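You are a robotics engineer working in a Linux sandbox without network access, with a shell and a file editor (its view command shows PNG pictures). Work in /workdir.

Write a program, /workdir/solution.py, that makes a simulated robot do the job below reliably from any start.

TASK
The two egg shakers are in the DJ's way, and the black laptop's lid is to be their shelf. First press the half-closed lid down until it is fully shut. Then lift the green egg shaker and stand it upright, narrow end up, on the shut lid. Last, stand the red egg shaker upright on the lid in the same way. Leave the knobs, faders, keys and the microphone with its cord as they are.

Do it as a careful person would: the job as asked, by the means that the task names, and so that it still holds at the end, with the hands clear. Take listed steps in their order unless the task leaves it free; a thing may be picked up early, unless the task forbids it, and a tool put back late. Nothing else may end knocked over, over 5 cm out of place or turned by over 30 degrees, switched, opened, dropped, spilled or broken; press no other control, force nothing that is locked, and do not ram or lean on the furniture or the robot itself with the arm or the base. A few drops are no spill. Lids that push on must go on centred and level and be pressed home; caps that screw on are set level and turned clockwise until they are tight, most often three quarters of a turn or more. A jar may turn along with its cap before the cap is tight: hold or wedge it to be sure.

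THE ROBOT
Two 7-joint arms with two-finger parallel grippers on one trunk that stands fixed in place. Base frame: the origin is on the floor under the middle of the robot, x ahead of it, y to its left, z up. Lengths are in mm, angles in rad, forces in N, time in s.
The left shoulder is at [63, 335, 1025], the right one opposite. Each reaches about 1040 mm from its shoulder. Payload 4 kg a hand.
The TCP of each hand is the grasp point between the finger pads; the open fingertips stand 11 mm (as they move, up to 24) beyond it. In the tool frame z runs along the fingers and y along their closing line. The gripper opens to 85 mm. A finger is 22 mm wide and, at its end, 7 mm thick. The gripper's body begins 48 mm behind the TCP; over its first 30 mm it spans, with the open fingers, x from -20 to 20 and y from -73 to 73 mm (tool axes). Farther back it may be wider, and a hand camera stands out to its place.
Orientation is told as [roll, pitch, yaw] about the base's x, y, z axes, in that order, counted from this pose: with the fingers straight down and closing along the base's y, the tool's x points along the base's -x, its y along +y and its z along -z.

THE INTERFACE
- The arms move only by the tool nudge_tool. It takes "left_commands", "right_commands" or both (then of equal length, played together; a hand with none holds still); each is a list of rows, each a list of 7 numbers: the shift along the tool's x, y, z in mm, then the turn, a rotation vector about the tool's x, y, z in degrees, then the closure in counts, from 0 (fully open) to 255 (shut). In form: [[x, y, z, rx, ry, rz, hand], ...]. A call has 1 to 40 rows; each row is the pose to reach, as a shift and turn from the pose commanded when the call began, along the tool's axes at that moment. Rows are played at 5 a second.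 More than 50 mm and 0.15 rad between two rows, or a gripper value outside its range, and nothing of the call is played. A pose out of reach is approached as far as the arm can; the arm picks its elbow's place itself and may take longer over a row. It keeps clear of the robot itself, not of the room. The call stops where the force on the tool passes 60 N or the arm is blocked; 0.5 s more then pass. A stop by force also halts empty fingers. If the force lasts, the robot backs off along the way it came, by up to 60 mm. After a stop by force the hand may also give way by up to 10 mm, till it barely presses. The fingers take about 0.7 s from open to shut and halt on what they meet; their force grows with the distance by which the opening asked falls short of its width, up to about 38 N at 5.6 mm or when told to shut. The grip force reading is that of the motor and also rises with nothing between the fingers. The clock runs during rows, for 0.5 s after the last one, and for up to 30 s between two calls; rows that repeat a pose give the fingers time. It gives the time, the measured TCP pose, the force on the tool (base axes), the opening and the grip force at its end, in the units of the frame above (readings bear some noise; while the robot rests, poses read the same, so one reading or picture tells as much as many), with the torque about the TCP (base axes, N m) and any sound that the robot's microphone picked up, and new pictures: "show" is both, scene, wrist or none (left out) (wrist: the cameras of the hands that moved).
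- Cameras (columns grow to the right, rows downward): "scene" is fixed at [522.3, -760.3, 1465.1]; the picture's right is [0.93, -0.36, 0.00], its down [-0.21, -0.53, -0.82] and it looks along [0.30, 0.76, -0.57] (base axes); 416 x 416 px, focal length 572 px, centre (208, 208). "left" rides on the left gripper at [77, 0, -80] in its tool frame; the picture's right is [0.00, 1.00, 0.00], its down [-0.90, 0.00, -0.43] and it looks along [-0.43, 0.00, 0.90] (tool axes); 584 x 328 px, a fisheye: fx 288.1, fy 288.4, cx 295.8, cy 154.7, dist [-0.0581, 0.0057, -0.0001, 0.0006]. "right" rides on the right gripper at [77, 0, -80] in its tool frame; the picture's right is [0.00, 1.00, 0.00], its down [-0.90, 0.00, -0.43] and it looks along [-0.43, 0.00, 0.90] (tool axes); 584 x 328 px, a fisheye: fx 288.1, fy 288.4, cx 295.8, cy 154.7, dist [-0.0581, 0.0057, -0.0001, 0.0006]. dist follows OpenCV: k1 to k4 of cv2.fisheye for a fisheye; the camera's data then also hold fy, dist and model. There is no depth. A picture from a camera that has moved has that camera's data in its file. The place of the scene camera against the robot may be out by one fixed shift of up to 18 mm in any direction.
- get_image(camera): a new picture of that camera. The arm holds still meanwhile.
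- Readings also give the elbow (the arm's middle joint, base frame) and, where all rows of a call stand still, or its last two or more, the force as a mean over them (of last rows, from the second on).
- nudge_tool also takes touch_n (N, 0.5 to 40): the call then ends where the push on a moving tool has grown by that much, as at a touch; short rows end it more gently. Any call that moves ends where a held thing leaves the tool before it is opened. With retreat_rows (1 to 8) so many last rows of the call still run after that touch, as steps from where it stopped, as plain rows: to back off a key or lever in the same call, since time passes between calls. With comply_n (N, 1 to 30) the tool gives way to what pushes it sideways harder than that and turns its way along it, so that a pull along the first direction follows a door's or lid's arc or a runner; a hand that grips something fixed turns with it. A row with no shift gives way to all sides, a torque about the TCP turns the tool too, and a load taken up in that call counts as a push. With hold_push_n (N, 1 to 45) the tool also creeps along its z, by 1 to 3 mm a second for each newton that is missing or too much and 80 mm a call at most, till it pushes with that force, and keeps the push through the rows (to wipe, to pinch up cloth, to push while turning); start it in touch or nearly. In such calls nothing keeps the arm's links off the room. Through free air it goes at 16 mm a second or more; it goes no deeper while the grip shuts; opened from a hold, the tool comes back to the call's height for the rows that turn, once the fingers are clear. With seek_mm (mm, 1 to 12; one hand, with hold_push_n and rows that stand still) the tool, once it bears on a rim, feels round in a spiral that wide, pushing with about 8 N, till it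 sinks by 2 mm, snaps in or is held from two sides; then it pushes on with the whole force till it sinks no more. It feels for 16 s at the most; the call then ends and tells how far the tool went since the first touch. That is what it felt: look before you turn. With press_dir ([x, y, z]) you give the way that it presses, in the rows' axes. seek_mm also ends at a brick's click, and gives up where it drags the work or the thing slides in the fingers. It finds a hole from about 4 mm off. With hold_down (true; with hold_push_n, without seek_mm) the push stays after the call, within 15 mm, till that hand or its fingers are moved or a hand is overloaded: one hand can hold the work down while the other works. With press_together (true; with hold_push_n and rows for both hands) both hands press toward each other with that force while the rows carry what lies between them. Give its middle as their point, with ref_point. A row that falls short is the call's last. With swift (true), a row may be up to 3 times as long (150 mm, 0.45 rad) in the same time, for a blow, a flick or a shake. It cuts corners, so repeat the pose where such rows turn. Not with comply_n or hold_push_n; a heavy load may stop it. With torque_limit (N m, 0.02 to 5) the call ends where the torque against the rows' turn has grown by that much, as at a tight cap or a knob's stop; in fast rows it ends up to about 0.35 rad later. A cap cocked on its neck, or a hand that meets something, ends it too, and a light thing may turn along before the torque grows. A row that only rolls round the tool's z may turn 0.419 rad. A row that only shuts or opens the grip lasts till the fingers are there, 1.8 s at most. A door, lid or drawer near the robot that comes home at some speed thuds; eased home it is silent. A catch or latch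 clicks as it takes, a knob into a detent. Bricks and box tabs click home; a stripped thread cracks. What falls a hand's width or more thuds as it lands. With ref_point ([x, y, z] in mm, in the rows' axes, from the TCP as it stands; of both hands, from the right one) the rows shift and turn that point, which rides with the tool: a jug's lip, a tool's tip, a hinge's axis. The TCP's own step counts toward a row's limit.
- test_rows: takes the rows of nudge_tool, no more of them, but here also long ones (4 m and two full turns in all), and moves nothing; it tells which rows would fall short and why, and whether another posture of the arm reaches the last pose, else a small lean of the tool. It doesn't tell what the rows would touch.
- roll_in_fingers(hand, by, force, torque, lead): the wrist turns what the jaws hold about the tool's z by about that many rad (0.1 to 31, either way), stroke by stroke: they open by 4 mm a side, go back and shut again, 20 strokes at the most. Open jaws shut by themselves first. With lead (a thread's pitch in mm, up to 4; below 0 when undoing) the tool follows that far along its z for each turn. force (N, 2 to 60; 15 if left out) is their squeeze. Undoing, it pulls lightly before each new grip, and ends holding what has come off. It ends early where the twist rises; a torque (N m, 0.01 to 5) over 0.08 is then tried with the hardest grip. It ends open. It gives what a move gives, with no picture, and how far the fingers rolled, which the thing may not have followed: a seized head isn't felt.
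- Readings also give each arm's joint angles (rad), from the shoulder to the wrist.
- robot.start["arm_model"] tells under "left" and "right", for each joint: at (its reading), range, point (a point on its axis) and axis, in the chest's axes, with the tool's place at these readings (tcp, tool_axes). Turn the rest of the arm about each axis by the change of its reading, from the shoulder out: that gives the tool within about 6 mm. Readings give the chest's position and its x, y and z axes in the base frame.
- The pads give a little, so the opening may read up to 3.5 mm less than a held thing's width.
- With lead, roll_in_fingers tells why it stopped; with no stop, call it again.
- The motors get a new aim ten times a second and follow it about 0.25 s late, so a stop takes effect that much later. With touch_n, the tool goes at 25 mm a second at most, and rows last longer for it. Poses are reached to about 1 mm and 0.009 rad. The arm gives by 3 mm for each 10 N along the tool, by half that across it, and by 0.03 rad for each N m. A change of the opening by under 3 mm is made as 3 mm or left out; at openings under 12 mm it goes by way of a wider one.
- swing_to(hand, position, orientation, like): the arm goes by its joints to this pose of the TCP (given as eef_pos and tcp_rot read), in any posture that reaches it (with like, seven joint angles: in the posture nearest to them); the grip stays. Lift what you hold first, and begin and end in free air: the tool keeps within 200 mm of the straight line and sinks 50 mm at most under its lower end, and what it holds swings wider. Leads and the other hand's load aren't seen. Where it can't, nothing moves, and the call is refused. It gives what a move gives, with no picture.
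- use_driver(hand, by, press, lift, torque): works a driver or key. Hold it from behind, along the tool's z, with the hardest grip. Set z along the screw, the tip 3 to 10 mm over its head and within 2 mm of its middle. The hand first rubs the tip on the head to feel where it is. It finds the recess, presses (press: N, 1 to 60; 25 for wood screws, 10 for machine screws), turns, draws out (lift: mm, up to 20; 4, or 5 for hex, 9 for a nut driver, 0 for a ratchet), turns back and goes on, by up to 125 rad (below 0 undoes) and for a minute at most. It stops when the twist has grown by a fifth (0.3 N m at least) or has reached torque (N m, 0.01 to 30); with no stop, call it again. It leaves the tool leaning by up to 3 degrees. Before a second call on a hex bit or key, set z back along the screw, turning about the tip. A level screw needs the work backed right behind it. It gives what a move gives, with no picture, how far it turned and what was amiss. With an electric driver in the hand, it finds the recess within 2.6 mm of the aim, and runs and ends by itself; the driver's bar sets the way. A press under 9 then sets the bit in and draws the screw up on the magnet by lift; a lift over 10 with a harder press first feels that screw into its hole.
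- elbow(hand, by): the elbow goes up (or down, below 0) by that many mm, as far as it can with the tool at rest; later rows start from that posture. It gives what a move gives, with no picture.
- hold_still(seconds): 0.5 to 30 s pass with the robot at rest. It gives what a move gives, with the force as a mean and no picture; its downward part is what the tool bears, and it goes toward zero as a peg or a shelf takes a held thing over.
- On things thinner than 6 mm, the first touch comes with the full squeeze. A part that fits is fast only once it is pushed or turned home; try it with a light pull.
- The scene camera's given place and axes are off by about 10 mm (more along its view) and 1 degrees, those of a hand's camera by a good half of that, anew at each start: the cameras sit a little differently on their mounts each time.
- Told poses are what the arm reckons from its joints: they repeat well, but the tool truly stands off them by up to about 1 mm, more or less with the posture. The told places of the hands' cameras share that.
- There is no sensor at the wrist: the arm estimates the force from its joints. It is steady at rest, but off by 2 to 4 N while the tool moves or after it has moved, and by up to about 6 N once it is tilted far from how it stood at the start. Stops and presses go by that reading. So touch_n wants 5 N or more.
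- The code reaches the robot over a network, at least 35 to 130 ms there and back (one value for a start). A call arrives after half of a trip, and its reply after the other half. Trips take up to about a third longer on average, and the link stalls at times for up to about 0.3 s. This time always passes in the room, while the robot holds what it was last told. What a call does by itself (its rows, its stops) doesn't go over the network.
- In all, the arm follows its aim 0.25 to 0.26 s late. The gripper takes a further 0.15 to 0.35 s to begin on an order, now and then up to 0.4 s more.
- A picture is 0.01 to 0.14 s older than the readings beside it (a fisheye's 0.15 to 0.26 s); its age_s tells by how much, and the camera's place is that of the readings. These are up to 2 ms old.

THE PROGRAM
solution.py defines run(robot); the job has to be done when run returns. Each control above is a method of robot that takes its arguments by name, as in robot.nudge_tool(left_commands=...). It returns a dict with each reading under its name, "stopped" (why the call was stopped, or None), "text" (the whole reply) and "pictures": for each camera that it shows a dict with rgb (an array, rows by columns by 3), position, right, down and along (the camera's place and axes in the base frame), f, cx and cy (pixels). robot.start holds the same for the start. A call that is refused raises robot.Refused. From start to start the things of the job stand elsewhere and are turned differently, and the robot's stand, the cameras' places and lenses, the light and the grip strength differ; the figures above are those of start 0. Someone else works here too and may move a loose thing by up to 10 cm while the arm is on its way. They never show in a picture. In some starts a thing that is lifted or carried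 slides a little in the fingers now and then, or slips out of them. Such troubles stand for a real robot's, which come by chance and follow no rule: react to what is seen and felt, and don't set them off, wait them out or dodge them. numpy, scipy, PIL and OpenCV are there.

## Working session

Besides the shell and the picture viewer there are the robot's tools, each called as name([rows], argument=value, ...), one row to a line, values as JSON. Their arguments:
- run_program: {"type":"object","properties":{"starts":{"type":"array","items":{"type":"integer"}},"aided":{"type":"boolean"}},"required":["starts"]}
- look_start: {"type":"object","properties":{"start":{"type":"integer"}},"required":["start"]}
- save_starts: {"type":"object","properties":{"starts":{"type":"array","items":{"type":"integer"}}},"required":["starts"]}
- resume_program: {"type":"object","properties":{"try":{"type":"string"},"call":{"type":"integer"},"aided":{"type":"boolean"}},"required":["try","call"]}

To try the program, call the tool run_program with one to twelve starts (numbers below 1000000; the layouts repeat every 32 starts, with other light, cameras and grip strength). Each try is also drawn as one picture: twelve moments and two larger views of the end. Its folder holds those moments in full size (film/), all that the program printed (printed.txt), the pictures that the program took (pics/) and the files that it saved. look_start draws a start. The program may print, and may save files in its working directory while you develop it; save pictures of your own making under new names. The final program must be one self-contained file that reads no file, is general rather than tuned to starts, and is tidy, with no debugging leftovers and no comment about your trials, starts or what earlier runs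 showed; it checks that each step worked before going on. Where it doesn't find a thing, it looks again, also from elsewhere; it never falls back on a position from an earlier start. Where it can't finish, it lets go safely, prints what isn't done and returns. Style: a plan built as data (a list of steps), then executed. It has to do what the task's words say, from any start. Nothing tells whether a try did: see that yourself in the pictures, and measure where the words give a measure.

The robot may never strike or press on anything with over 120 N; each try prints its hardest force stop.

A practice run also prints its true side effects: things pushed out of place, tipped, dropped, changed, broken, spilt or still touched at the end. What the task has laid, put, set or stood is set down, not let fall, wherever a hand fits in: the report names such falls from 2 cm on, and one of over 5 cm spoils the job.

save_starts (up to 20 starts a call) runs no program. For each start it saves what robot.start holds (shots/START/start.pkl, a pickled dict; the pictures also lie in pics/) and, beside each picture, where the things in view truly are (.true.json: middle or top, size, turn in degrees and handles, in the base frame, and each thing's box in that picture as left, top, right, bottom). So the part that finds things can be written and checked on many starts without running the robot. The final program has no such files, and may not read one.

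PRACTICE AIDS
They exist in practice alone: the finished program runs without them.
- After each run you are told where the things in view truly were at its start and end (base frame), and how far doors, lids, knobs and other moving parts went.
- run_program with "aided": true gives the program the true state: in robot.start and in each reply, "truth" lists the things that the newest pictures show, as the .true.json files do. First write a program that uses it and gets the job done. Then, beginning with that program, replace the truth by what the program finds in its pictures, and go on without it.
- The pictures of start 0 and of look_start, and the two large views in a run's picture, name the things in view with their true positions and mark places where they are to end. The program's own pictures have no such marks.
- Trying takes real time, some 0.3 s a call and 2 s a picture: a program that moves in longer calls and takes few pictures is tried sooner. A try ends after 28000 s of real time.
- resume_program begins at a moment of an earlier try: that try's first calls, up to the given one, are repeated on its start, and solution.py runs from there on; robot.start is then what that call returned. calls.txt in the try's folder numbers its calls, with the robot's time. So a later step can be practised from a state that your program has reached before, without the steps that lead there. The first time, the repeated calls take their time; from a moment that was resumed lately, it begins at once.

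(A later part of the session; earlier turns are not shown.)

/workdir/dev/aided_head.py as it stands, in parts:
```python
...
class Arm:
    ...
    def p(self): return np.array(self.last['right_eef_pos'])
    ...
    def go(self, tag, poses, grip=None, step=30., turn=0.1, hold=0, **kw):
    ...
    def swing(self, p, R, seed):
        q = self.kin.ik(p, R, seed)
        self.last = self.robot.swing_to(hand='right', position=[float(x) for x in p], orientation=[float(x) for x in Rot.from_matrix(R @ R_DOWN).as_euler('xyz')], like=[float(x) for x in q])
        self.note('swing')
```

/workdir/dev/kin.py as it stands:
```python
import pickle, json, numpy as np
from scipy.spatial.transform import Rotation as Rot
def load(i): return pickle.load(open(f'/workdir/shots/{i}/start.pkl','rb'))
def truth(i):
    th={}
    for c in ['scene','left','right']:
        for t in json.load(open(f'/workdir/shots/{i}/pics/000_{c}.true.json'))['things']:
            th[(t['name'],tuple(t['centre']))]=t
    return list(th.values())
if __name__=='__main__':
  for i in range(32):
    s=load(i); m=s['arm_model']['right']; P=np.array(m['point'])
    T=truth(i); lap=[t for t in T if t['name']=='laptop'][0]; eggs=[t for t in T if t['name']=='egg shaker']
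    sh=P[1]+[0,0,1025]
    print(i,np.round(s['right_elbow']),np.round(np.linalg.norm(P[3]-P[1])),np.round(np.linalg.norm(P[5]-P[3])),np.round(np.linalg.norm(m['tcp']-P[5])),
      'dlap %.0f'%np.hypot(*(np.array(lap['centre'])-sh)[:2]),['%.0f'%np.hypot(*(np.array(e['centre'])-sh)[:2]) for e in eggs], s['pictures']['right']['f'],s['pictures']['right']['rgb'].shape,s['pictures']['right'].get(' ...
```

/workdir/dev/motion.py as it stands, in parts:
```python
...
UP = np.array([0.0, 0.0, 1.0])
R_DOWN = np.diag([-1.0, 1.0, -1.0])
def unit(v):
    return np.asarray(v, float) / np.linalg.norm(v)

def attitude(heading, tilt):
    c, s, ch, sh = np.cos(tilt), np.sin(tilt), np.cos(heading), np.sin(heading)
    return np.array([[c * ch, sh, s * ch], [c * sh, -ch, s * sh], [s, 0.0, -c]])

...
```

View /workdir/dev/v.png

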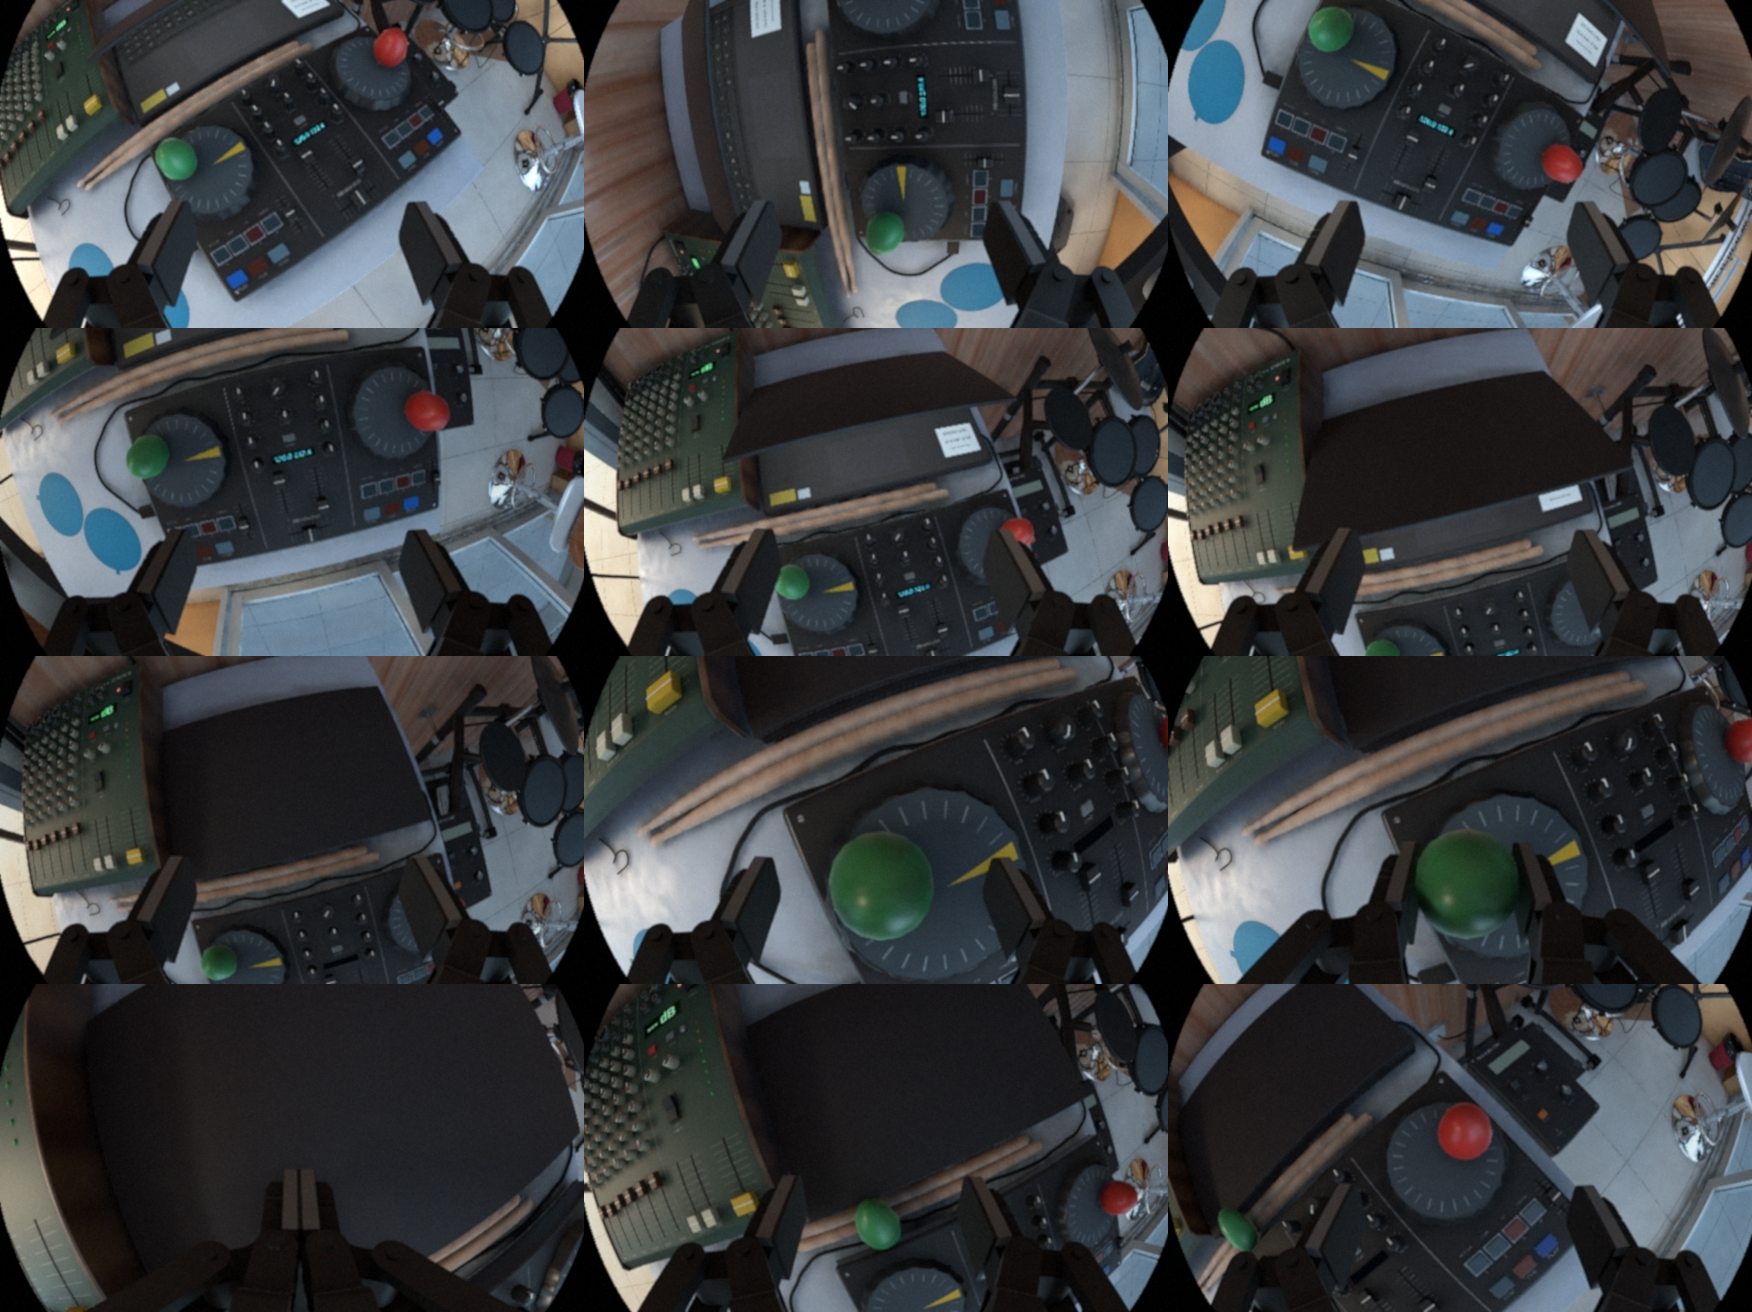

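```bash
cd /workdir; cat > dev/tilt_test.py <<'E'
def run(robot):
    arm = Arm(robot); S = arm.kin.shoulder
    try: body(robot, arm, S)
    finally: pickle.dump(arm.log, open('log.pkl', 'wb'))
def body(robot, arm, S):
    def egg(near):
        return min([t for t in arm.last['truth'] if t['name'] == 'egg shaker'], key=lambda t: np.linalg.norm(t['centre'] - near))
    azi = lambda p: np.arctan2(p[1] - S[1], p[0] - S[0])
    e = np.array([634., -247, 879]); az = azi(e)
    arm.go('stage', [(np.array([480., -400, 1100]), arm.R)])
    arm.swing(np.array([620., -400, 1085]), attitude(-.1, .4), [-.6, .5, -.6, 1.4, .3, 1.0, 0])
    spot = np.array([500., -150, 800])
    for a in (0, 15, 25, 35, 50, 65):
        t0 = np.radians(max(a - 15, 20)); t1 = t0 - np.radians(a)
        e = np.array(egg(e)['centre']); R = attitude(azi(e), t0); off = -5 * UP - 11 * R[:, 2] + 2 * R[:, 0]
        arm.go('pre', [(e + off - 30 * R[:, 2] + 60 * UP, R), (e + off - 45 * R[:, 2] + 10 * UP, R)], grip=0, show='wrist')
        e = np.array(egg(e)['centre'])
        arm.go('at', [(e + off, R)], step=12, hold=1, show='wrist')
        arm.go('close', [(arm.p, R)], grip=255, hold=2)
        arm.go('lift', [(arm.p + 30 * UP, R)], step=15)
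        R2 = attitude(azi(spot), t1); off = - 11 * R2[:, 2] + 2 * R2[:, 0]
        arm.go('carry', [(np.r_[spot[:2], arm.p[2]] , R), (spot + off + 38 * UP, R2)], step=20, show='wrist')
        arm.go('down', [(arm.p - 20 * UP, R2)], step=1.5, touch_n=5)
        print(a, 'held', egg(spot)['centre'], egg(spot)['tilt'])
        arm.go('open', [(arm.p, R2)], grip=0, hold=2)
        print('   open', egg(spot)['centre'], egg(spot)['tilt'])
        arm.go('back', [(arm.p - 60 * R2[:, 2] + 30 * UP, R2)], step=15, show='wrist')
        for i in range(3):
            arm.last = robot.hold_still(seconds=.7)
            print('   after', egg(spot)['centre'], egg(spot)['tilt'])
        e = np.array(egg(spot)['centre'])
        if egg(spot)['tilt'] > 10:
            print(egg(spot))
            for h, t in ((0, .3), (-.8, .5), (.5, .6), (0, .9)):
                R = attitude(azi(e) + h, t)
                arm.go('view', [(e - 60 * R[:, 2] + 10 * UP, R)], show='wrist', hold=1)
            break
E
cat dev/motion.py dev/aided_head.py dev/tilt_test.py > solution.py
```

```text
(no output)
```

run_program(starts=[14], aided=true)

```text
start 14: the program ran to its end; ended at 79 s after 39 calls; force stops 0; side effects: shaker tipped; picture: runs/005_start14/film.png
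truly, at the start (base frame, mm): laptop lid middle [965.0, -124.0, 884.0], turned to 29.3 degrees (shut 0.0, open 116.0); egg shaker middle [634.0, -247.0, 879.0], turned -32.0 degrees; laptop middle [955.0, -133.0, 810.0], turned -49.0 degrees; egg shaker middle [839.0, -401.0, 879.0], turned 34.0 degrees; mixer channel one monitor knob middle [618.0, 240.0, 892.0], turned to 0.0 degrees (shut 0.0, open 270.0); mixer channel one bass knob middle [634.0, 256.0, 895.0], turned to 135.0 degrees (shut 0.0, open 270.0); mixer channel one echo knob middle [602.0, 224.0, 889.0], turned to 0.0 degrees (shut 0.0, open 270.0); mixer channel one mid knob middle [650.0, 272.0, 898.0], turned to 135.0 degrees (shut 0.0, open 270.0); mixer channel one pan knob middle [586.0, 208.0, 886.0], turned to 135.0 degrees (shut 0.0, open 270.0); mixer channel one treble knob middle [666.0, 288.0, 901.0], turned to 135.0 degrees (shut 0.0, open 270.0); mixer channel one gain knob middle [683.0, 304.0, 902.0], turned to 0.0 degrees (shut 0.0, open 270.0); broadcast microphone middle [372.0, -81.0, 1203.0], turned to -0.0 degrees (shut -40.0, open 30.0); mixer channel two monitor knob middle [639.0, 219.0, 892.0], turned to 0.0 degrees (shut 0.0, open 270.0); mixer channel one fader middle [558.0, 180.0, 880.0], slid to 57.0 (shut 0.0, open 60.0); mixer channel two bass knob middle [655.0, 235.0, 895.0], turned to 135.0 degrees (shut 0.0, open 270.0); mixer channel two echo knob middle [623.0, 203.0, 889.0], turned to 0.0 degrees (shut 0.0, open 270.0)
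truly, at the end (base frame, mm): laptop lid middle [965.0, -124.0, 884.0], turned to 29.3 degrees (shut 0.0, open 116.0); egg shaker middle [529.0, -153.0, 819.0], turned -86.0 degrees; laptop middle [955.0, -133.0, 810.0], turned -49.0 degrees; egg shaker middle [839.0, -401.0, 879.0], turned 34.0 degrees; jog wheel cover middle [455.0, -166.0, 800.0], turned -153.0 degrees; controller left pad one middle [560.0, -255.0, 837.0], slid to -0.0 (shut 0.0, open 2.0); controller left play key middle [538.0, -277.0, 837.0], slid to -0.0 (shut 0.0, open 2.0); controller left pad two middle [576.0, -270.0, 837.0], slid to -0.0 (shut 0.0, open 2.0); jog wheel cover middle [452.0, -51.0, 800.0], turned 110.0 degrees; controller left cue key middle [558.0, -296.0, 837.0], slid to -0.0 (shut 0.0, open 2.0); controller left pad three middle [592.0, -286.0, 837.0], slid to -0.0 (shut 0.0, open 2.0); left jog wheel middle [649.0, -222.0, 844.0], turned to 1.3 degrees (shut 0.0, open 360.0); controller left sync key middle [577.0, -315.0, 837.0], slid to -0.0 (shut 0.0, open 2.0); controller left pad four middle [607.0, -301.0, 837.0], slid to -0.0 (shut 0.0, open 2.0); controller left tempo slider middle [621.0, -319.0, 843.0], slid to 20.0 (shut 0.0, open 40.0); twist tie middle [543.0, 53.0, 802.0], turned -135.0 degrees
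truly, parts that move: laptop lid turns from 0 (shut) to 116 (open) degrees: 29.3 at the start, 29.3 to 29.3 on the way, 29.3 at the end; mixer channel one monitor knob turns from 0 (shut) to 270 (open) degrees: 0 at the start, 0 to 0 on the way, 0 at the end; mixer channel one bass knob turns from 0 (shut) to 270 (open) degrees: 135 at the start, 135 to 135 on the way, 135 at the end; mixer channel one echo knob turns from 0 (shut) to 270 (open) degrees: 0 at the start, 0 to 0 on the way, 0 at the end; mixer channel one mid knob turns from 0 (shut) to 270 (open) degrees: 135 at the start, 135 to 135 on the way, 135 at the end; mixer channel one pan knob turns from 0 (shut) to 270 (open) degrees: 135 at the start, 135 to 135 on the way, 135 at the end; mixer channel one treble knob turns from 0 (shut) to 270 (open) degrees: 135 at the start, 135 to 135 on the way, 135 at the end; mixer channel one gain knob turns from 0 (shut) to 270 (open) degrees: 0 at the start, 0 to 0 on the way, 0 at the end
0 held [500.0, -150.0, 829.0] 0
   open [500.0, -150.0, 829.0] 0
   after [500.0, -150.0, 829.0] 0
   after [500.0, -150.0, 829.0] 0
   after [500.0, -150.0, 829.0] 0
15 held [501.0, -150.0, 831.0] 15
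   open [484.0, -152.0, 829.0] 0
   after [484.0, -152.0, 829.0] 0
   after [484.0, -152.0, 829.0] 0
   after [484.0, -152.0, 829.0] 0
25 held [502.0, -149.0, 831.0] 25
   open [529.0, -153.0, 819.0] 90
   after [529.0, -153.0, 819.0] 90
   after [529.0, -153.0, 819.0] 90
   after [529.0, -153.0, 819.0] 90
{'name': 'egg shaker', 'centre': [529.0, -153.0, 819.0], 'size': [42.0, 42.0, 56.0], 'yaw': -86.0, 'tilt': 90, 'foot_top_z': [792.0, 847.0]}
```

```bash
cd /workdir; cat > dev/vis.py <<'E'
import cv2, numpy as np
from scipy.spatial.transform import Rotation as Rot
from scipy.optimize import least_squares
from motion import *

class View:
    """One picture with its camera's lens and place."""
    def __init__(self, picture, mount=None):
        self.rgb = np.ascontiguousarray(picture["rgb"])
        self.focal = np.array([picture["f"], picture.get("fy", picture["f"])], float)
        self.centre = np.array([picture["cx"], picture["cy"]], float)
        self.fisheye = picture.get("model") == "fisheye"
        self.dist = np.array(picture.get("dist", np.zeros(4)), float)
        self.told_at = np.array(picture["position"], float)
        self.told_axes = Rot.from_matrix(np.array([picture[k] for k in ("right", "down", "along")]).T).as_matrix()
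        self.correct(np.zeros(6) if mount is None else mount)

    def correct(self, mount):
        self.at = self.told_at + self.told_axes @ mount[:3]
        self.axes = self.told_axes @ Rot.from_rotvec(mount[3:]).as_matrix()

    def bend(self, angle):
        if not self.fisheye:
            return np.tan(np.minimum(angle, 1.5))
        return angle * np.polyval(np.r_[self.dist[3::-1], 1.0], angle * angle)

    def local_rays(self, pixels):
        xy = (np.asarray(pixels, float) + HALF - self.centre) / self.focal
        radius = np.maximum(np.linalg.norm(xy, axis=-1), 1e-9)
        angles = np.linspace(0, 1.45, 1500)
        angle = np.interp(radius, self.bend(angles), angles)
        return np.concatenate([xy * (np.sin(angle) / radius)[..., None], np.cos(angle)[..., None]], -1)

    def rays(self, pixels):
        return self.local_rays(pixels) @ self.axes.T

    def project(self, points):
        local = (np.asarray(points) - self.at) @ self.axes
        radius = np.maximum(np.hypot(local[..., 0], local[..., 1]), 1e-9)
        angle = np.minimum(np.arctan2(radius, local[..., 2]), 1.5)
        return local[..., :2] * (self.bend(angle) / radius)[..., None] * self.focal + self.centre - HALF
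HALF = 0.5

def feature_rays(view):
    grey = cv2.createCLAHE(2.0, (4, 4)).apply(cv2.cvtColor(view.rgb, cv2.COLOR_RGB2GRAY))
    keys, marks = cv2.SIFT_create(contrastThreshold=0.02, enable_precise_upscale=True).detectAndCompute(grey, None)
    pixels = np.array([k.pt for k in keys])
    return pixels, view.local_rays(pixels), marks

def calibrate(views):
    features = [feature_rays(v) for v in views]
    pairs = []
    for i in range(len(views)):
        for j in range(i):
            (pi, ri, mi), (pj, rj, mj) = features[i], features[j]
            good = np.array([(m.queryIdx, m.trainIdx) for m, n in cv2.BFMatcher().knnMatch(mi, mj, k=2) if m.distance < 0.75 * n.distance], int).reshape(-1, 2)
            good = good[np.linalg.norm(pi[good[:, 0]] - pj[good[:, 1]], axis=1) > 4]
            if len(good) >= 8:
                pairs.append((views[i], views[j], ri[good[:, 0]], rj[good[:, 1]]))
    def errors(mount):
        for v in views: v.correct(mount)
        out = []
        for a, b, ra, rb in pairs:
            ra, rb, base = ra @ a.axes.T, rb @ b.axes.T, unit(b.at - a.at)
            na, nb = np.cross(base, ra), np.cross(base, rb)
            out.append(a.focal[0] * np.sum(na * rb, 1) / np.sqrt(np.sum(na * na + nb * nb, 1)))
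        return np.concatenate(out)
    spread = np.array([5, 5, 5, .01, .01, .01])
    mount = np.zeros(6)
    for scale in (6.0, 2.0, 0.7):
        mount = least_squares(lambda m: np.r_[errors(m), m / spread], mount, loss="cauchy", f_scale=scale, x_scale=spread).x
    e = errors(mount)
    return mount, int((abs(e) < 1).sum()), len(e), np.median(abs(e))
E
cat > dev/t2.py <<'E'
import sys,pickle,time; sys.path.insert(0,'/workdir/dev')
from vis import *
from kin import load
np.set_printoptions(precision=2,suppress=True,linewidth=200)
print({(c,load(i)['pictures'][c].get('model'),len(load(i)['pictures'][c].get('dist',[]))) for i in range(32) for c in ('scene','right')})
for s in (1,2,3,5,10,14,18,29):
    L=pickle.load(open(f'/workdir/runs/004_start{s}/log.pkl','rb'))
    for name,sel in (('cal',('cal',)),('cal+look',('cal','look1','look2')),('all',('cal','look','pre','back'))):
        V=[View(r['pictures']['right']) for t,r in L if t.startswith(sel) and 'right' in r['pictures']]
        t=time.time(); m,*rest=calibrate(V)
        print(s,name,m[:3],np.degrees(m[3:]),rest[:2],'%.2f %.1fs'%(rest[2],time.time()-t))
E
python3 dev/t2.py
```

```text
{('scene', None, 0), ('right', 'fisheye', 4)}
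1 cal [-2.12  4.61  0.87] [-0.65  0.47 -0.06] [354, 761] 1.76 0.7s
1 cal+look [-2.27  3.55  7.36] [-0.6   0.54 -0.23] [657, 1462] 1.74 1.3s
1 all [-2.29  3.26  6.44] [-0.64  0.56 -0.3 ] [2230, 6251] 7.20 3.7s
2 cal [2.68 1.16 5.06] [-0.01 -0.42 -0.55] [190, 600] 13.19 0.6s
2 cal+look [1.89 1.79 4.69] [ 0.09 -0.35 -0.19] [280, 1075] 20.86 1.2s
2 all [1.46 2.2  5.23] [ 0.21 -0.29 -0.16] [1496, 5455] 19.93 4.6s
3 cal [ 21.83 -28.58  57.08] [-3.38 -3.99 -6.04] [137, 767] 7.00 0.5s
3 cal+look [ 0.3  -1.07 -3.02] [-0.09 -0.67 -0.08] [433, 1187] 9.32 0.9s
3 all [-0.44 -0.4  -2.73] [ 0.03 -0.56 -0.07] [1178, 3239] 6.95 1.5s
5 cal [ 1.25 -1.17 13.34] [0.08 0.28 0.14] [387, 849] 2.01 0.6s
5 cal+look [1.75 0.39 7.37] [0.14 0.19 0.09] [700, 1568] 2.49 1.0s
5 all [ 1.99 -0.73  8.09] [-0.02  0.17 -0.06] [2756, 7432] 6.78 3.3s
10 cal [-1.14  5.02  8.79] [ 0.07  0.76 -0.81] [238, 641] 2.84 0.5s
10 cal+look [-0.11  7.83  1.08] [ 0.26  0.4  -0.08] [544, 1386] 3.55 1.0s
10 all [0.18 6.54 0.86] [ 0.06  0.35 -0.12] [1528, 4126] 2.04 1.8s
14 cal [ 12.32 -26.7   90.71] [-3.02 -2.01 -4.63] [105, 575] 11.19 0.5s
14 cal+look [-0.8   5.29  9.3 ] [ 0.04 -0.25  0.75] [297, 1152] 20.01 0.8s
14 all [-0.52  4.26  9.51] [-0.07 -0.32  0.79] [1629, 5865] 18.11 2.9s
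18 cal [ 3.81  5.46 10.5 ] [-0.52  0.21  0.19] [202, 665] 14.35 0.5s
18 cal+look [3.78 6.61 3.54] [-0.57  0.23  0.21] [259, 1056] 21.55 0.9s
18 all [1.98 7.98 3.63] [-0.33  0.49  0.36] [1481, 5596] 16.73 2.8s
29 cal [  1.77   6.93 -12.3 ] [-0.55 -0.07 -0.12] [292, 734] 5.88 0.5s
29 cal+look [ 2.86  6.41 -6.52] [-0.46 -0.3   0.02] [474, 1284] 8.94 0.9s
29 all [ 3.43  5.88 -5.55] [-0.41 -0.39 -0.01] [2449, 6726] 7.84 3.2s
```

```bash
cd /workdir; cat > dev/t3.py <<'E'
import sys,pickle,time,json; sys.path.insert(0,'/workdir/dev')
from vis import *
from kin import load
np.set_printoptions(precision=2,suppress=True,linewidth=200)
rows={'g':[],'r':[],'mix':[]}
def hs(rgb,px,r):
    x,y=np.round(px).astype(int); h,w=rgb.shape[:2]
    if not(r<x<w-r and r<y<h-r): return
    hsv=cv2.cvtColor(rgb[y-r:y+r+1,x-r:x+r+1],cv2.COLOR_RGB2HSV).reshape(-1,3).astype(float)
    hsv[:,0]=(hsv[:,0]+30)%180-30
    return np.median(hsv,0)
for i in range(32):
    s=load(i); v=View(s['pictures']['scene'])
    T=json.load(open(f'/workdir/shots/{i}/pics/000_scene.true.json'))['things']
    for k,t in zip('gr',[t for t in T if t['name']=='egg shaker']):
        b=t['box']; c=hs(v.rgb,[(b[0]+b[2])/2,(b[1]+b[3])/2],5)
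        if c is not None: rows[k].append(c)
for k in 'gr': print('scene',k,np.percentile(rows[k],[0,10,50,90,100],axis=0).T)
rows={'g':[],'r':[]}; tiles=[]
for s in (1,2,3,5,10,14,18,29):
    L=pickle.load(open(f'/workdir/runs/004_start{s}/log.pkl','rb'))
    for t,r in L:
        if t in('pre2','at','lift') and 'right' in r['pictures']:
            v=View(r['pictures']['right'])
            E=[t for t in r['truth'] if t['name']=='egg shaker']
            e=min(E,key=lambda e:np.linalg.norm(e['centre']-v.at)); px=v.project(e['centre'])
            c=hs(v.rgb,px,20)
            if c is not None: rows['g' if c[0]>30 else 'r'].append(c)
            if t=='at' : x,y=px.astype(int); tiles.append(cv2.getRectSubPix(v.rgb,(160,160),(float(x),float(y))))
for k in 'gr': print('hand',k,np.percentile(rows[k],[0,10,50,90,100],axis=0).T)
L=pickle.load(open(f'/workdir/runs/005_start14/log.pkl','rb'))
for t,r in L[-8:]:
    if 'right' in r['pictures']:
        v=View(r['pictures']['right']); x,y=v.project([529,-153,819]); tiles.append(cv2.getRectSubPix(v.rgb,(160,160),(float(x),float(y))))
print(len(tiles)); tiles=(tiles[-18:])
cv2.imwrite('/workdir/dev/v.png',cv2.resize(np.vstack([np.hstack(tiles[r*6:r*6+6]) for r in range(3)])[:,:,::-1],None,fx=1.4,fy=1.4))
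E
python3 dev/t3.py
```

```text
scene g [[ 65.   69.1  73.   75.   76. ]
 [118.  123.1 134.  142.8 148. ]
 [ 77.   94.9 136.  200.8 202. ]]
scene r [[ -2.   -1.9   0.    1.    1. ]
 [116.  134.2 149.5 176.7 187. ]
 [106.  127.1 177.  236.9 255. ]]
hand g [[ 64.   67.   70.   75.4  79. ]
 [ 99.  116.4 124.  132.  142. ]
 [ 70.   71.4  92.  128.6 149. ]]
hand r [[ -3.   -1.2   0.    1.   12. ]
 [ 39.  139.8 160.  172.2 176. ]
 [ 64.   81.8 118.  153.8 200. ]]
20
```

View /workdir/dev/v.png

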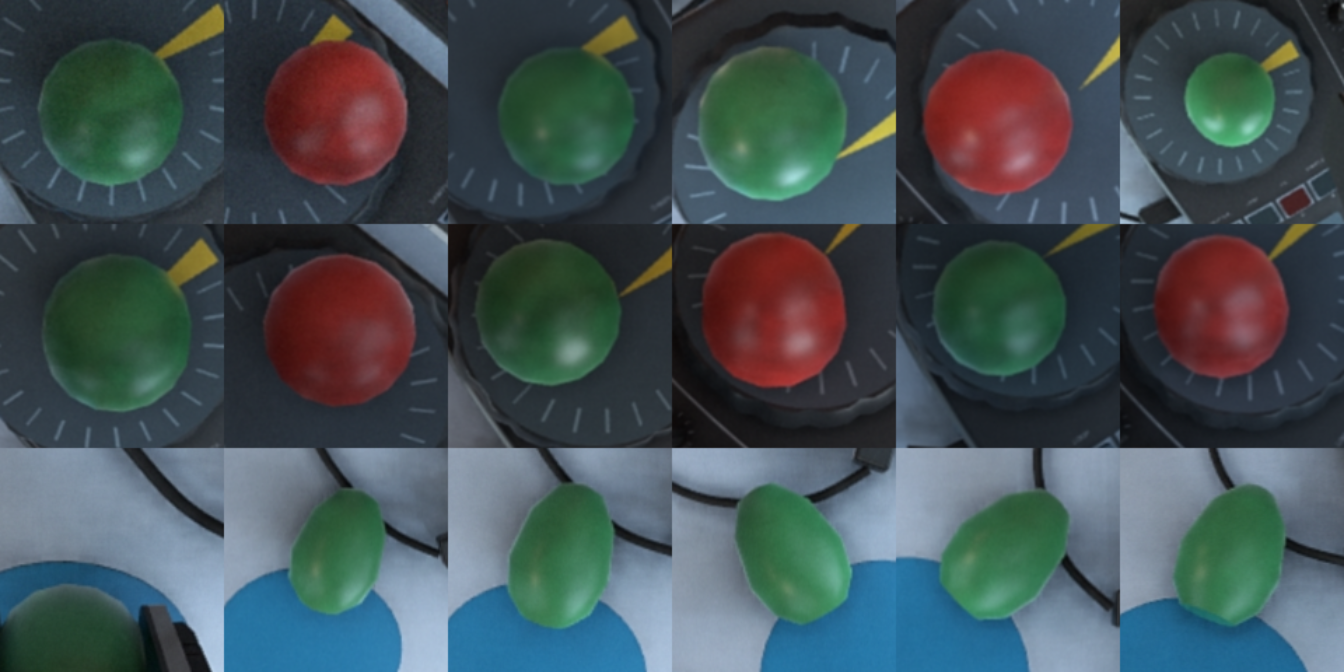

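```bash
cd /workdir; cat > dev/egg.py <<'E'
from vis import *
EGG_RADIUS = 21.0
EGG_PROFILE = np.array([(-28, 9.), (-24, 14.5), (-16, 19.5), (-6, 21.), (4, 20.), (14, 16.5), (23, 10.), (28, 2.)])

def tint(rgb, colour):
    r, g, b = np.moveaxis(rgb.astype(np.float32), -1, 0)
    if colour == "green":
        return g - np.maximum(r, b) - 0.5 * np.maximum(r - b, 0)
    return r - np.maximum(g, b) - 1.5 * np.maximum(g - b, 0)

class Outline:
    """The planes through the camera that graze one coloured blob."""
    def __init__(self, view, pixels, strength):
        self.view, self.strength = view, strength
        rays = view.local_rays(pixels)
        self.mean = unit(rays.mean(0))
        e1 = unit(np.cross([0, 1, 0], self.mean)); e2 = np.cross(self.mean, e1)
        turn = np.linspace(0, 2 * np.pi, 48, endpoint=False)
        ways = np.outer(np.cos(turn), e1) + np.outer(np.sin(turn), e2)
        extent = (rays / (rays @ self.mean)[:, None]) @ ways.T
        reach = extent.max(0)
        normals = ways - reach[:, None] * self.mean
        self.normals = normals / np.linalg.norm(normals, axis=1)[:, None]
        self.radius = np.arctan(reach.mean())
        self.size = self.radius * view.focal[0]
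    def rough(self):
        return self.view.at + self.view.axes @ self.mean * 22.5 / np.sin(self.radius)
    def gaps(self, centre, axis, profile=EGG_PROFILE):
        n = self.normals @ self.view.axes.T
        along = n @ axis
        support = (np.outer(along, profile[:, 0]) + np.outer(np.sqrt(np.maximum(1 - along ** 2, 0)), profile[:, 1])).max(1)
        return (n @ (centre - self.view.at) + support) * self.view.focal[0] / np.linalg.norm(centre - self.view.at)

def outlines(view, colour):
    rgb = cv2.GaussianBlur(view.rgb, (0, 0), 0.7)
    chroma = tint(rgb, colour)
    purity = chroma / (rgb.max(-1) + 15.0)
    mask = (purity > (0.14 if colour == "green" else 0.3)) & (chroma > 10)
    mask = cv2.morphologyEx(mask.astype(np.uint8), cv2.MORPH_OPEN, np.ones((3, 3), np.uint8))
    count, labels, stats, _ = cv2.connectedComponentsWithStats(mask)
    found = []
    for k in range(1, count):
        x, y, w, h, area = stats[k]
        if area < 50:
            continue
        box = np.s_[max(y - 8, 0):y + h + 8, max(x - 8, 0):x + w + 8]
        blob = (labels[box] == k).astype(np.uint8)
        near = cv2.dilate(blob, np.ones((7, 7), np.uint8))
        level = np.maximum(cv2.dilate(chroma[box] * near, np.ones((7, 7), np.uint8)), 0.5 * np.median(chroma[box][blob > 0]))
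        fine = cv2.resize(chroma[box] * near / level, None, fx=4, fy=4, interpolation=cv2.INTER_CUBIC) > 0.5
        fine = cv2.morphologyEx(fine.astype(np.uint8), cv2.MORPH_OPEN, cv2.getStructuringElement(cv2.MORPH_ELLIPSE, (13, 13)))
        contours = cv2.findContours(fine, cv2.RETR_EXTERNAL, cv2.CHAIN_APPROX_NONE)[0]
        if not contours:
            continue
        contour = max(contours, key=cv2.contourArea)
        pixels = (contour[:, 0] + 0.5) / 4 - 0.5 + [box[1].start, box[0].start]
        o = Outline(view, pixels, np.median(purity[box][blob > 0]))
        o.solid = cv2.contourArea(contour) / max(cv2.contourArea(cv2.convexHull(contour)), 1)
        o.px = pixels.mean(0)
        found.append(o)
    return found
E
cat > dev/t4.py <<'E'
import sys,pickle,time,json; sys.path.insert(0,'/workdir/dev')
from egg import *
np.set_printoptions(precision=2,suppress=True,linewidth=200)
runs=[f'004_start{s}' for s in (1,2,3,5,10,14,18,29)]+['005_start14','003_start0']
obs=[]; other={'green':[],'red':[]}; mine={'green':[],'red':[]}
for ri,d in enumerate(runs):
    L=pickle.load(open(f'/workdir/runs/{d}/log.pkl','rb'))
    for t,r in L:
        if 'right' in r['pictures'] and not r['stopped']:
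            v=View(r['pictures']['right'])
            E=[t for t in r['truth'] if t['name']=='egg shaker']
            for col in('green','red'):
                for o in outlines(v,col):
                    e=min(E,key=lambda e:np.linalg.norm(v.project(e['centre'])-o.px)) if E else None
                    if e and np.linalg.norm(v.project(e['centre'])-o.px)<o.size+8 and np.linalg.norm(o.rough()-e['centre'])<60:
                        mine[col].append((o.strength,o.solid))
                        if t in('close','lift','lower','open','carry','down','abovelid') or o.solid<.95 or o.px[1]>300-o.size or o.px[1]<o.size+5: continue
                        if e['tilt']==0 or(e['tilt']==90 and ri==8): obs.append((ri,t,col,o,np.array(e['centre']),e['tilt']))
                    else: other[col].append((o.strength,o.solid,o.size))
for c in mine: print(c,len(mine[c]),np.percentile(mine[c],[0,5,50,100],axis=0).T,len(other[c]),np.percentile(other[c],[0,50,95,100],axis=0).T)
print(len(obs))
P0=EGG_PROFILE.copy(); n=len(P0)
def unpack(x):
    P=P0.copy(); P[:,1]=x[:n]; P[0,0]=x[n]; P[-1,0]=x[n+1]
    return P,x[n+2:n+7],x[n+7:].reshape(-1,6)
def res(x,split=False):
    P,ly,M=unpack(x); out=[]
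    for ri,t,col,o,c,tl in obs:
        o.view.correct(M[ri])
        a=UP if tl==0 else np.array([np.cos(ly[0])*np.cos(ly[1]),np.sin(ly[0])*np.cos(ly[1]),np.sin(ly[1])])
        out.append(o.gaps(c+(ly[2:] if tl else 0),a,P))
    return out if split else np.concatenate(out+[(M/[5,5,5,.01,.01,.01]).ravel()])
x=np.r_[P0[:,1],-28,28,0.1,0,0,0,0,np.zeros(6*len(runs))]
for sc in (5,1):
    x=least_squares(res,x,loss='soft_l1' if sc>1 else 'cauchy',f_scale=sc,x_scale='jac',max_nfev=25).x
P,ly,M=unpack(x); print(P.T,ly)
for ri,d in enumerate(runs):
    rr=np.concatenate([g for g,o in zip(res(x,True),obs) if o[0]==ri])
    print(d,M[ri,:3],np.degrees(M[ri,3:]),'rms %.2f med %.2f'%(np.sqrt(np.mean(rr**2)),np.median(abs(rr))))
pickle.dump((P,dict(zip(runs,M))),open('/workdir/dev/mounts.pkl','wb'))
E
time python3 dev/t4.py
```

```text
green 137 [[0.23 0.26 0.28 0.32]
 [0.51 0.93 0.99 0.99]] 105 [[ 0.15  0.26  0.32  0.34]
 [ 0.74  0.92  0.99  0.99]
 [ 2.45  9.31 17.34 29.85]]
red 126 [[0.51 0.53 0.56 0.59]
 [0.91 0.93 0.99 1.  ]] 191 [[ 0.32  0.41  0.56  0.6 ]
 [ 0.81  0.97  0.99  0.99]
 [ 3.34  8.   13.24 17.37]]
162
[[-28.53 -24.   -16.    -6.     4.    14.    23.    26.45]
 [  9.33  14.5   18.57  20.37  18.66  16.34  10.39   6.09]] [ 0.08 -0.02  1.14  0.46  2.16]
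004_start1 [-1.37  2.59  7.2 ] [-0.75  0.66 -0.2 ] rms 0.77 med 0.47
004_start2 [0.66 1.41 4.69] [ 0.1  -0.17 -0.15] rms 1.84 med 0.42
004_start3 [-0.74 -1.82 -1.75] [-0.1  -0.57  0.06] rms 0.51 med 0.32
004_start5 [ 2.71 -0.83  8.52] [-0.05  0.29  0.01] rms 2.43 med 0.54
004_start10 [-2.22  3.31  3.1 ] [-0.5   0.96 -0.1 ] rms 0.85 med 0.51
004_start14 [0.07 3.78 9.6 ] [-0.07 -0.41  0.95] rms 0.78 med 0.48
004_start18 [3.03 8.42 5.36] [-0.15  0.28  0.33] rms 0.78 med 0.37
004_start29 [ 4.06  6.31 -5.14] [-0.52 -0.43  0.02] rms 0.96 med 0.50
005_start14 [-1.34 -0.87  5.24] [-1.31  0.01  0.06] rms 1.74 med 0.93
003_start0 [-4.01  3.31 -0.82] [0.56 0.68 0.07] rms 0.75 med 0.54
real	0m21.178s
user	0m24.572s
sys	0m0.822s
```

```bash
cd /workdir; cat > dev/t5.py <<'E'
import sys,pickle,time,json; sys.path.insert(0,'/workdir/dev')
from egg import *
np.set_printoptions(precision=1,suppress=True,linewidth=200)
P,MM=pickle.load(open('/workdir/dev/mounts.pkl','rb'))
def get(r):
    v=View(r['pictures']['right']); out={}
    E=sorted([t for t in r['truth'] if t['name']=='egg shaker'],key=lambda t:-t['centre'][1])
    for col in('green','red'):
        for o in outlines(v,col):
            for e in E:
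                if np.linalg.norm(o.rough()-e['centre'])<50 and o.solid>.95 and 5+o.size<o.px[1]<300-o.size: out[col]=(o,np.array(e['centre']))
    return out
for s in (1,2,5,14,18,29):
    d=f'004_start{s}'; L=pickle.load(open(f'/workdir/runs/{d}/log.pkl','rb'))
    obs=[(c,o) for t,r in L if t.startswith(('cal','look1','look2')) for c,(o,_) in get(r).items()]
    sp=np.array([5,5,5,.01,.01,.01])
    def res(x):
        out=[x[:6]/sp]
        for c,o in obs:
            o.view.correct(x[:6]); out.append(.5*o.gaps(x[6:9] if c=='green' else x[9:],UP,P))
        return np.concatenate(out)
    x=np.r_[np.zeros(6),*[[o.rough() for c,o in obs if c==k][0] for k in('green','red')]]
    for sc in(3,.4): x=least_squares(res,x,loss='soft_l1' if sc>1 else 'cauchy',f_scale=sc,x_scale='jac').x
    V=[View(r['pictures']['right']) for t,r in L if t.startswith(('cal','look1','look2')) and 'right' in r['pictures']]
    ms=calibrate(V)[0]
    print(s,len(obs),'egg',x[:3],np.degrees(x[3:6]),'ref',MM[d][:3],np.degrees(MM[d][3:]))
    for name,m in(('none',np.zeros(6)),('egg ',x[:6]),('sift',ms),('ref ',MM[d])):
        line=name
        for t,r in L:
            if t in('pre2','at'):
                o,c=min(get(r).values(),key=lambda a:-a[0].size); o.view.correct(m)
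                f=least_squares(lambda p:o.gaps(p,UP,P),o.rough(),loss='cauchy',f_scale=.7).x
                line+=' %s'%(f-c)
        print('   ',line)
E
time python3 dev/t5.py; cat runs/004_start14/pics/000_right.json; echo; cat runs/005_start14/pics/000_right.json
```

```text
1 8 egg [-3.   4.6  7. ] [-0.4  0.7 -0.2] ref [-1.4  2.6  7.2] [-0.7  0.7 -0.2]
{"position": [364.2, -317.4, 1174.7], "right": [0.0007, 1.0, -0.0013], "down": [0.9021, -0.0001, 0.4316], "along": [0.4316, -0.0015, -0.9021], "f": 288.1, "cx": 295.8, "cy": 154.7, "fy": 288.4, "dist": [-0.0581, 0.0057, -0.0001, 0.0006], "model": "fisheye", "age_s": 0.234}
{"position": [364.2, -317.4, 1174.7], "right": [0.0007, 1.0, -0.0013], "down": [0.9021, -0.0001, 0.4316], "along": [0.4316, -0.0015, -0.9021], "f": 288.1, "cx": 295.8, "cy": 154.7, "fy": 288.4, "dist": [-0.0581, 0.0057, -0.0001, 0.0006], "model": "fisheye", "age_s": 0.234}Traceback (most recent call last):
  File "/workdir/dev/t5.py", line 31, in <module>
    o,c=min(get(r).values(),key=lambda a:-a[0].size); o.view.correct(m)
        ~~~^^^^^^^^^^^^^^^^^^^^^^^^^^^^^^^^^^^^^^^^^
ValueError: min() iterable argument is empty

real	0m2.066s
user	0m2.554s
sys	0m0.213s
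```

```bash
cd /workdir; sed -i "s/if t in('pre2','at'):/if t in('pre2','at') and get(r):/; s/<300-o.size/<322-o.size/" dev/t5.py; python3 dev/t5.py
```

```text
1 8 egg [-3.   4.6  7. ] [-0.4  0.7 -0.2] ref [-1.4  2.6  7.2] [-0.7  0.7 -0.2]
    none [3.2 2.1 8.6] [2.2 0.7 7.8] [ 2.3 -0.1  7.9]
    egg  [-2.   1.1  1.1] [-1.8  1.6 -0.1] [-1.3  1.3 -0.3]
    sift [-1.3  1.   0.9] [-1.1  1.3 -0.2] [-0.5  0.9 -0.3]
    ref  [-0.4  0.1  1.1] [-0.5  0.1  0.2] [ 0.2 -0.2  0.1]
2 7 egg [-0.3  3.7  3. ] [0.4 0.  0. ] ref [0.7 1.4 4.7] [ 0.1 -0.2 -0.2]
    none [0.1 0.3 4.8] [0.4 0.6 5.3] [-1.1 -0.8  5.4] [-0.7  0.3  6.1]
    egg  [-1.9 -0.   1.2] [-1.9  0.2  1.9] [-2.4 -0.6  1.5] [-2.3  0.6  2. ]
    sift [-0.4 -0.9 -0.2] [ 0.  -0.9  0.4] [-0.9 -1.8  0.4] [-0.6 -1.   1.1]
    ref  [-0.2 -0.1 -0.1] [0.2 0.1 0.5] [-0.5 -1.1  0.6] [-0.2 -0.1  1.2]
5 8 egg [3.8 2.4 6.3] [ 0.5 -0.1  0. ] ref [ 2.7 -0.8  8.5] [-0.1  0.3  0. ]
    none [-2.5  3.1  8.3] [-2.7  2.7  8.7] [-4.   3.4  8.2] [-3.3  2.8  8.3]
    egg  [-1.6 -0.4  1.8] [-2.3 -1.   2.3] [-2.8 -0.1  1.5] [-2.5 -0.8  1.5]
    sift [-0.9  1.2  0.9] [-1.4  1.   1.3] [-1.6  1.3  1. ] [-1.   0.9  1.2]
    ref  [ 0.2  0.2 -0.1] [-0.1  0.1  0.3] [-0.5  0.1  0.3] [ 0.2 -0.2  0.5]
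14 6 egg [-1.1  6.2  8.5] [ 0.3 -0.1  1.1] ref [0.1 3.8 9.6] [-0.1 -0.4  1. ]
    none [ 3.1 -0.9 10.1] [ 2.9 -1.1  9.2] [ 1.9 -1.1 10.3] [ 2.  -1.1 11.1]
    egg  [-1.6 -0.4  1.2] [-2.4  0.   0.4] [-1.4  0.9  0.6] [-1.5  1.1  1.6]
    sift [-1.5 -0.3  0.5] [-1.9 -0.2 -0.4] [-1.   0.8  0.1] [-1.   0.7  0.9]
    ref  [-0.1 -0.6  0.3] [-0.6 -0.5 -0.6] [0.2 0.3 0.1] [0.3 0.1 0.9]
18 7 egg [2.4 9.  5.7] [-0.1  0.5  0.1] ref [3.  8.4 5.4] [-0.1  0.3  0.3]
    none [5.9 5.9 8.4] [5.7 4.8 7.8] [5.5 3.  9.9] [5.6 2.9 9.9]
    egg  [-0.3  0.5  0.2] [-0.6  0.1 -0.2] [-0.5 -0.4  0.8] [-0.3 -0.1  0.8]
    sift [0.1 0.1 3. ] [ 0.3 -0.6  2.7] [-0.7 -1.   3.5] [-0.1 -0.9  3.8]
    ref  [-0.1  0.7  0.8] [-0.2  0.   0.3] [-0.4 -0.4  1.3] [-0.1 -0.2  1.4]
29 6 egg [ -1.5   8.4 -11. ] [-0.4  1.1 -2. ] ref [ 4.1  6.3 -5.1] [-0.5 -0.4  0. ]
    none [ 8.2  4.4 -3.9] [ 7.8  5.  -3.2] [ 8.9  3.4 -2. ] [ 9.   3.5 -1.4]
    egg  [-3.1 -0.6  4.2] [-3.5  0.6  5.4] [-4.5  1.6  4.3] [-4.   2.   5.1]
    sift [-0.4  0.2  0.5] [-0.3  0.6  1.3] [-1.1  1.5  1. ] [-0.5  1.3  1.9]
    ref  [ 0.1 -0.5 -0.8] [ 0.2 -0.2  0. ] [-0.6  0.7 -0.2] [0.  0.3 0.7]
```

```bash
cd /workdir; cat > dev/t6.py <<'E'
import sys,pickle,time,json; sys.path.insert(0,'/workdir/dev')
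from egg import *
P,MM=pickle.load(open('/workdir/dev/mounts.pkl','rb'))
rows=[]
for s in (1,18,29):
    d=f'004_start{s}'; L=pickle.load(open(f'/workdir/runs/{d}/log.pkl','rb'))
    rs=[r for t,r in L if t.startswith(('cal','look1','look2'))]
    st=np.array([r['pictures']['right']['rgb'] for r in rs]).astype(np.float32)
    im=(255*(st.mean(0)/255)**.6).astype(np.uint8)
    r=rs[0]; v=View(r['pictures']['right'],MM[d]); p=np.array(r['right_eef_pos']); R=Rot.from_euler('xyz',r['right_tcp_rot']).as_matrix()@R_DOWN
    print(s,R.T@(v.told_at-p))
    K=4; big=cv2.resize(im,None,fx=K,fy=K,interpolation=cv2.INTER_CUBIC)
    for sg in(-1,1):
        c=np.array([[x,sg*y,z] for x in(-11,11) for y in(42.5,49.5) for z in(11,-26)])
        for q in v.project(c@R.T+p): cv2.circle(big,tuple(((q+.5)*K).astype(int)),2,(255,255,0),-1)
    rows.append(np.hstack([big[170*K:320*K,100*K:240*K],big[170*K:320*K,360*K:500*K]]))
cv2.imwrite('/workdir/dev/v.png',cv2.resize(np.vstack(rows),None,fx=.75,fy=.75,interpolation=cv2.INTER_AREA)[:,:,::-1])
E
python3 dev/t6.py
```

```text
1 [ 77.54872276  -0.53522511 -79.72803228]
18 [ 77.62578259  -0.28956637 -79.65534526]
29 [ 7.77158193e+01 -4.72388801e-02 -8.00094320e+01]
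```

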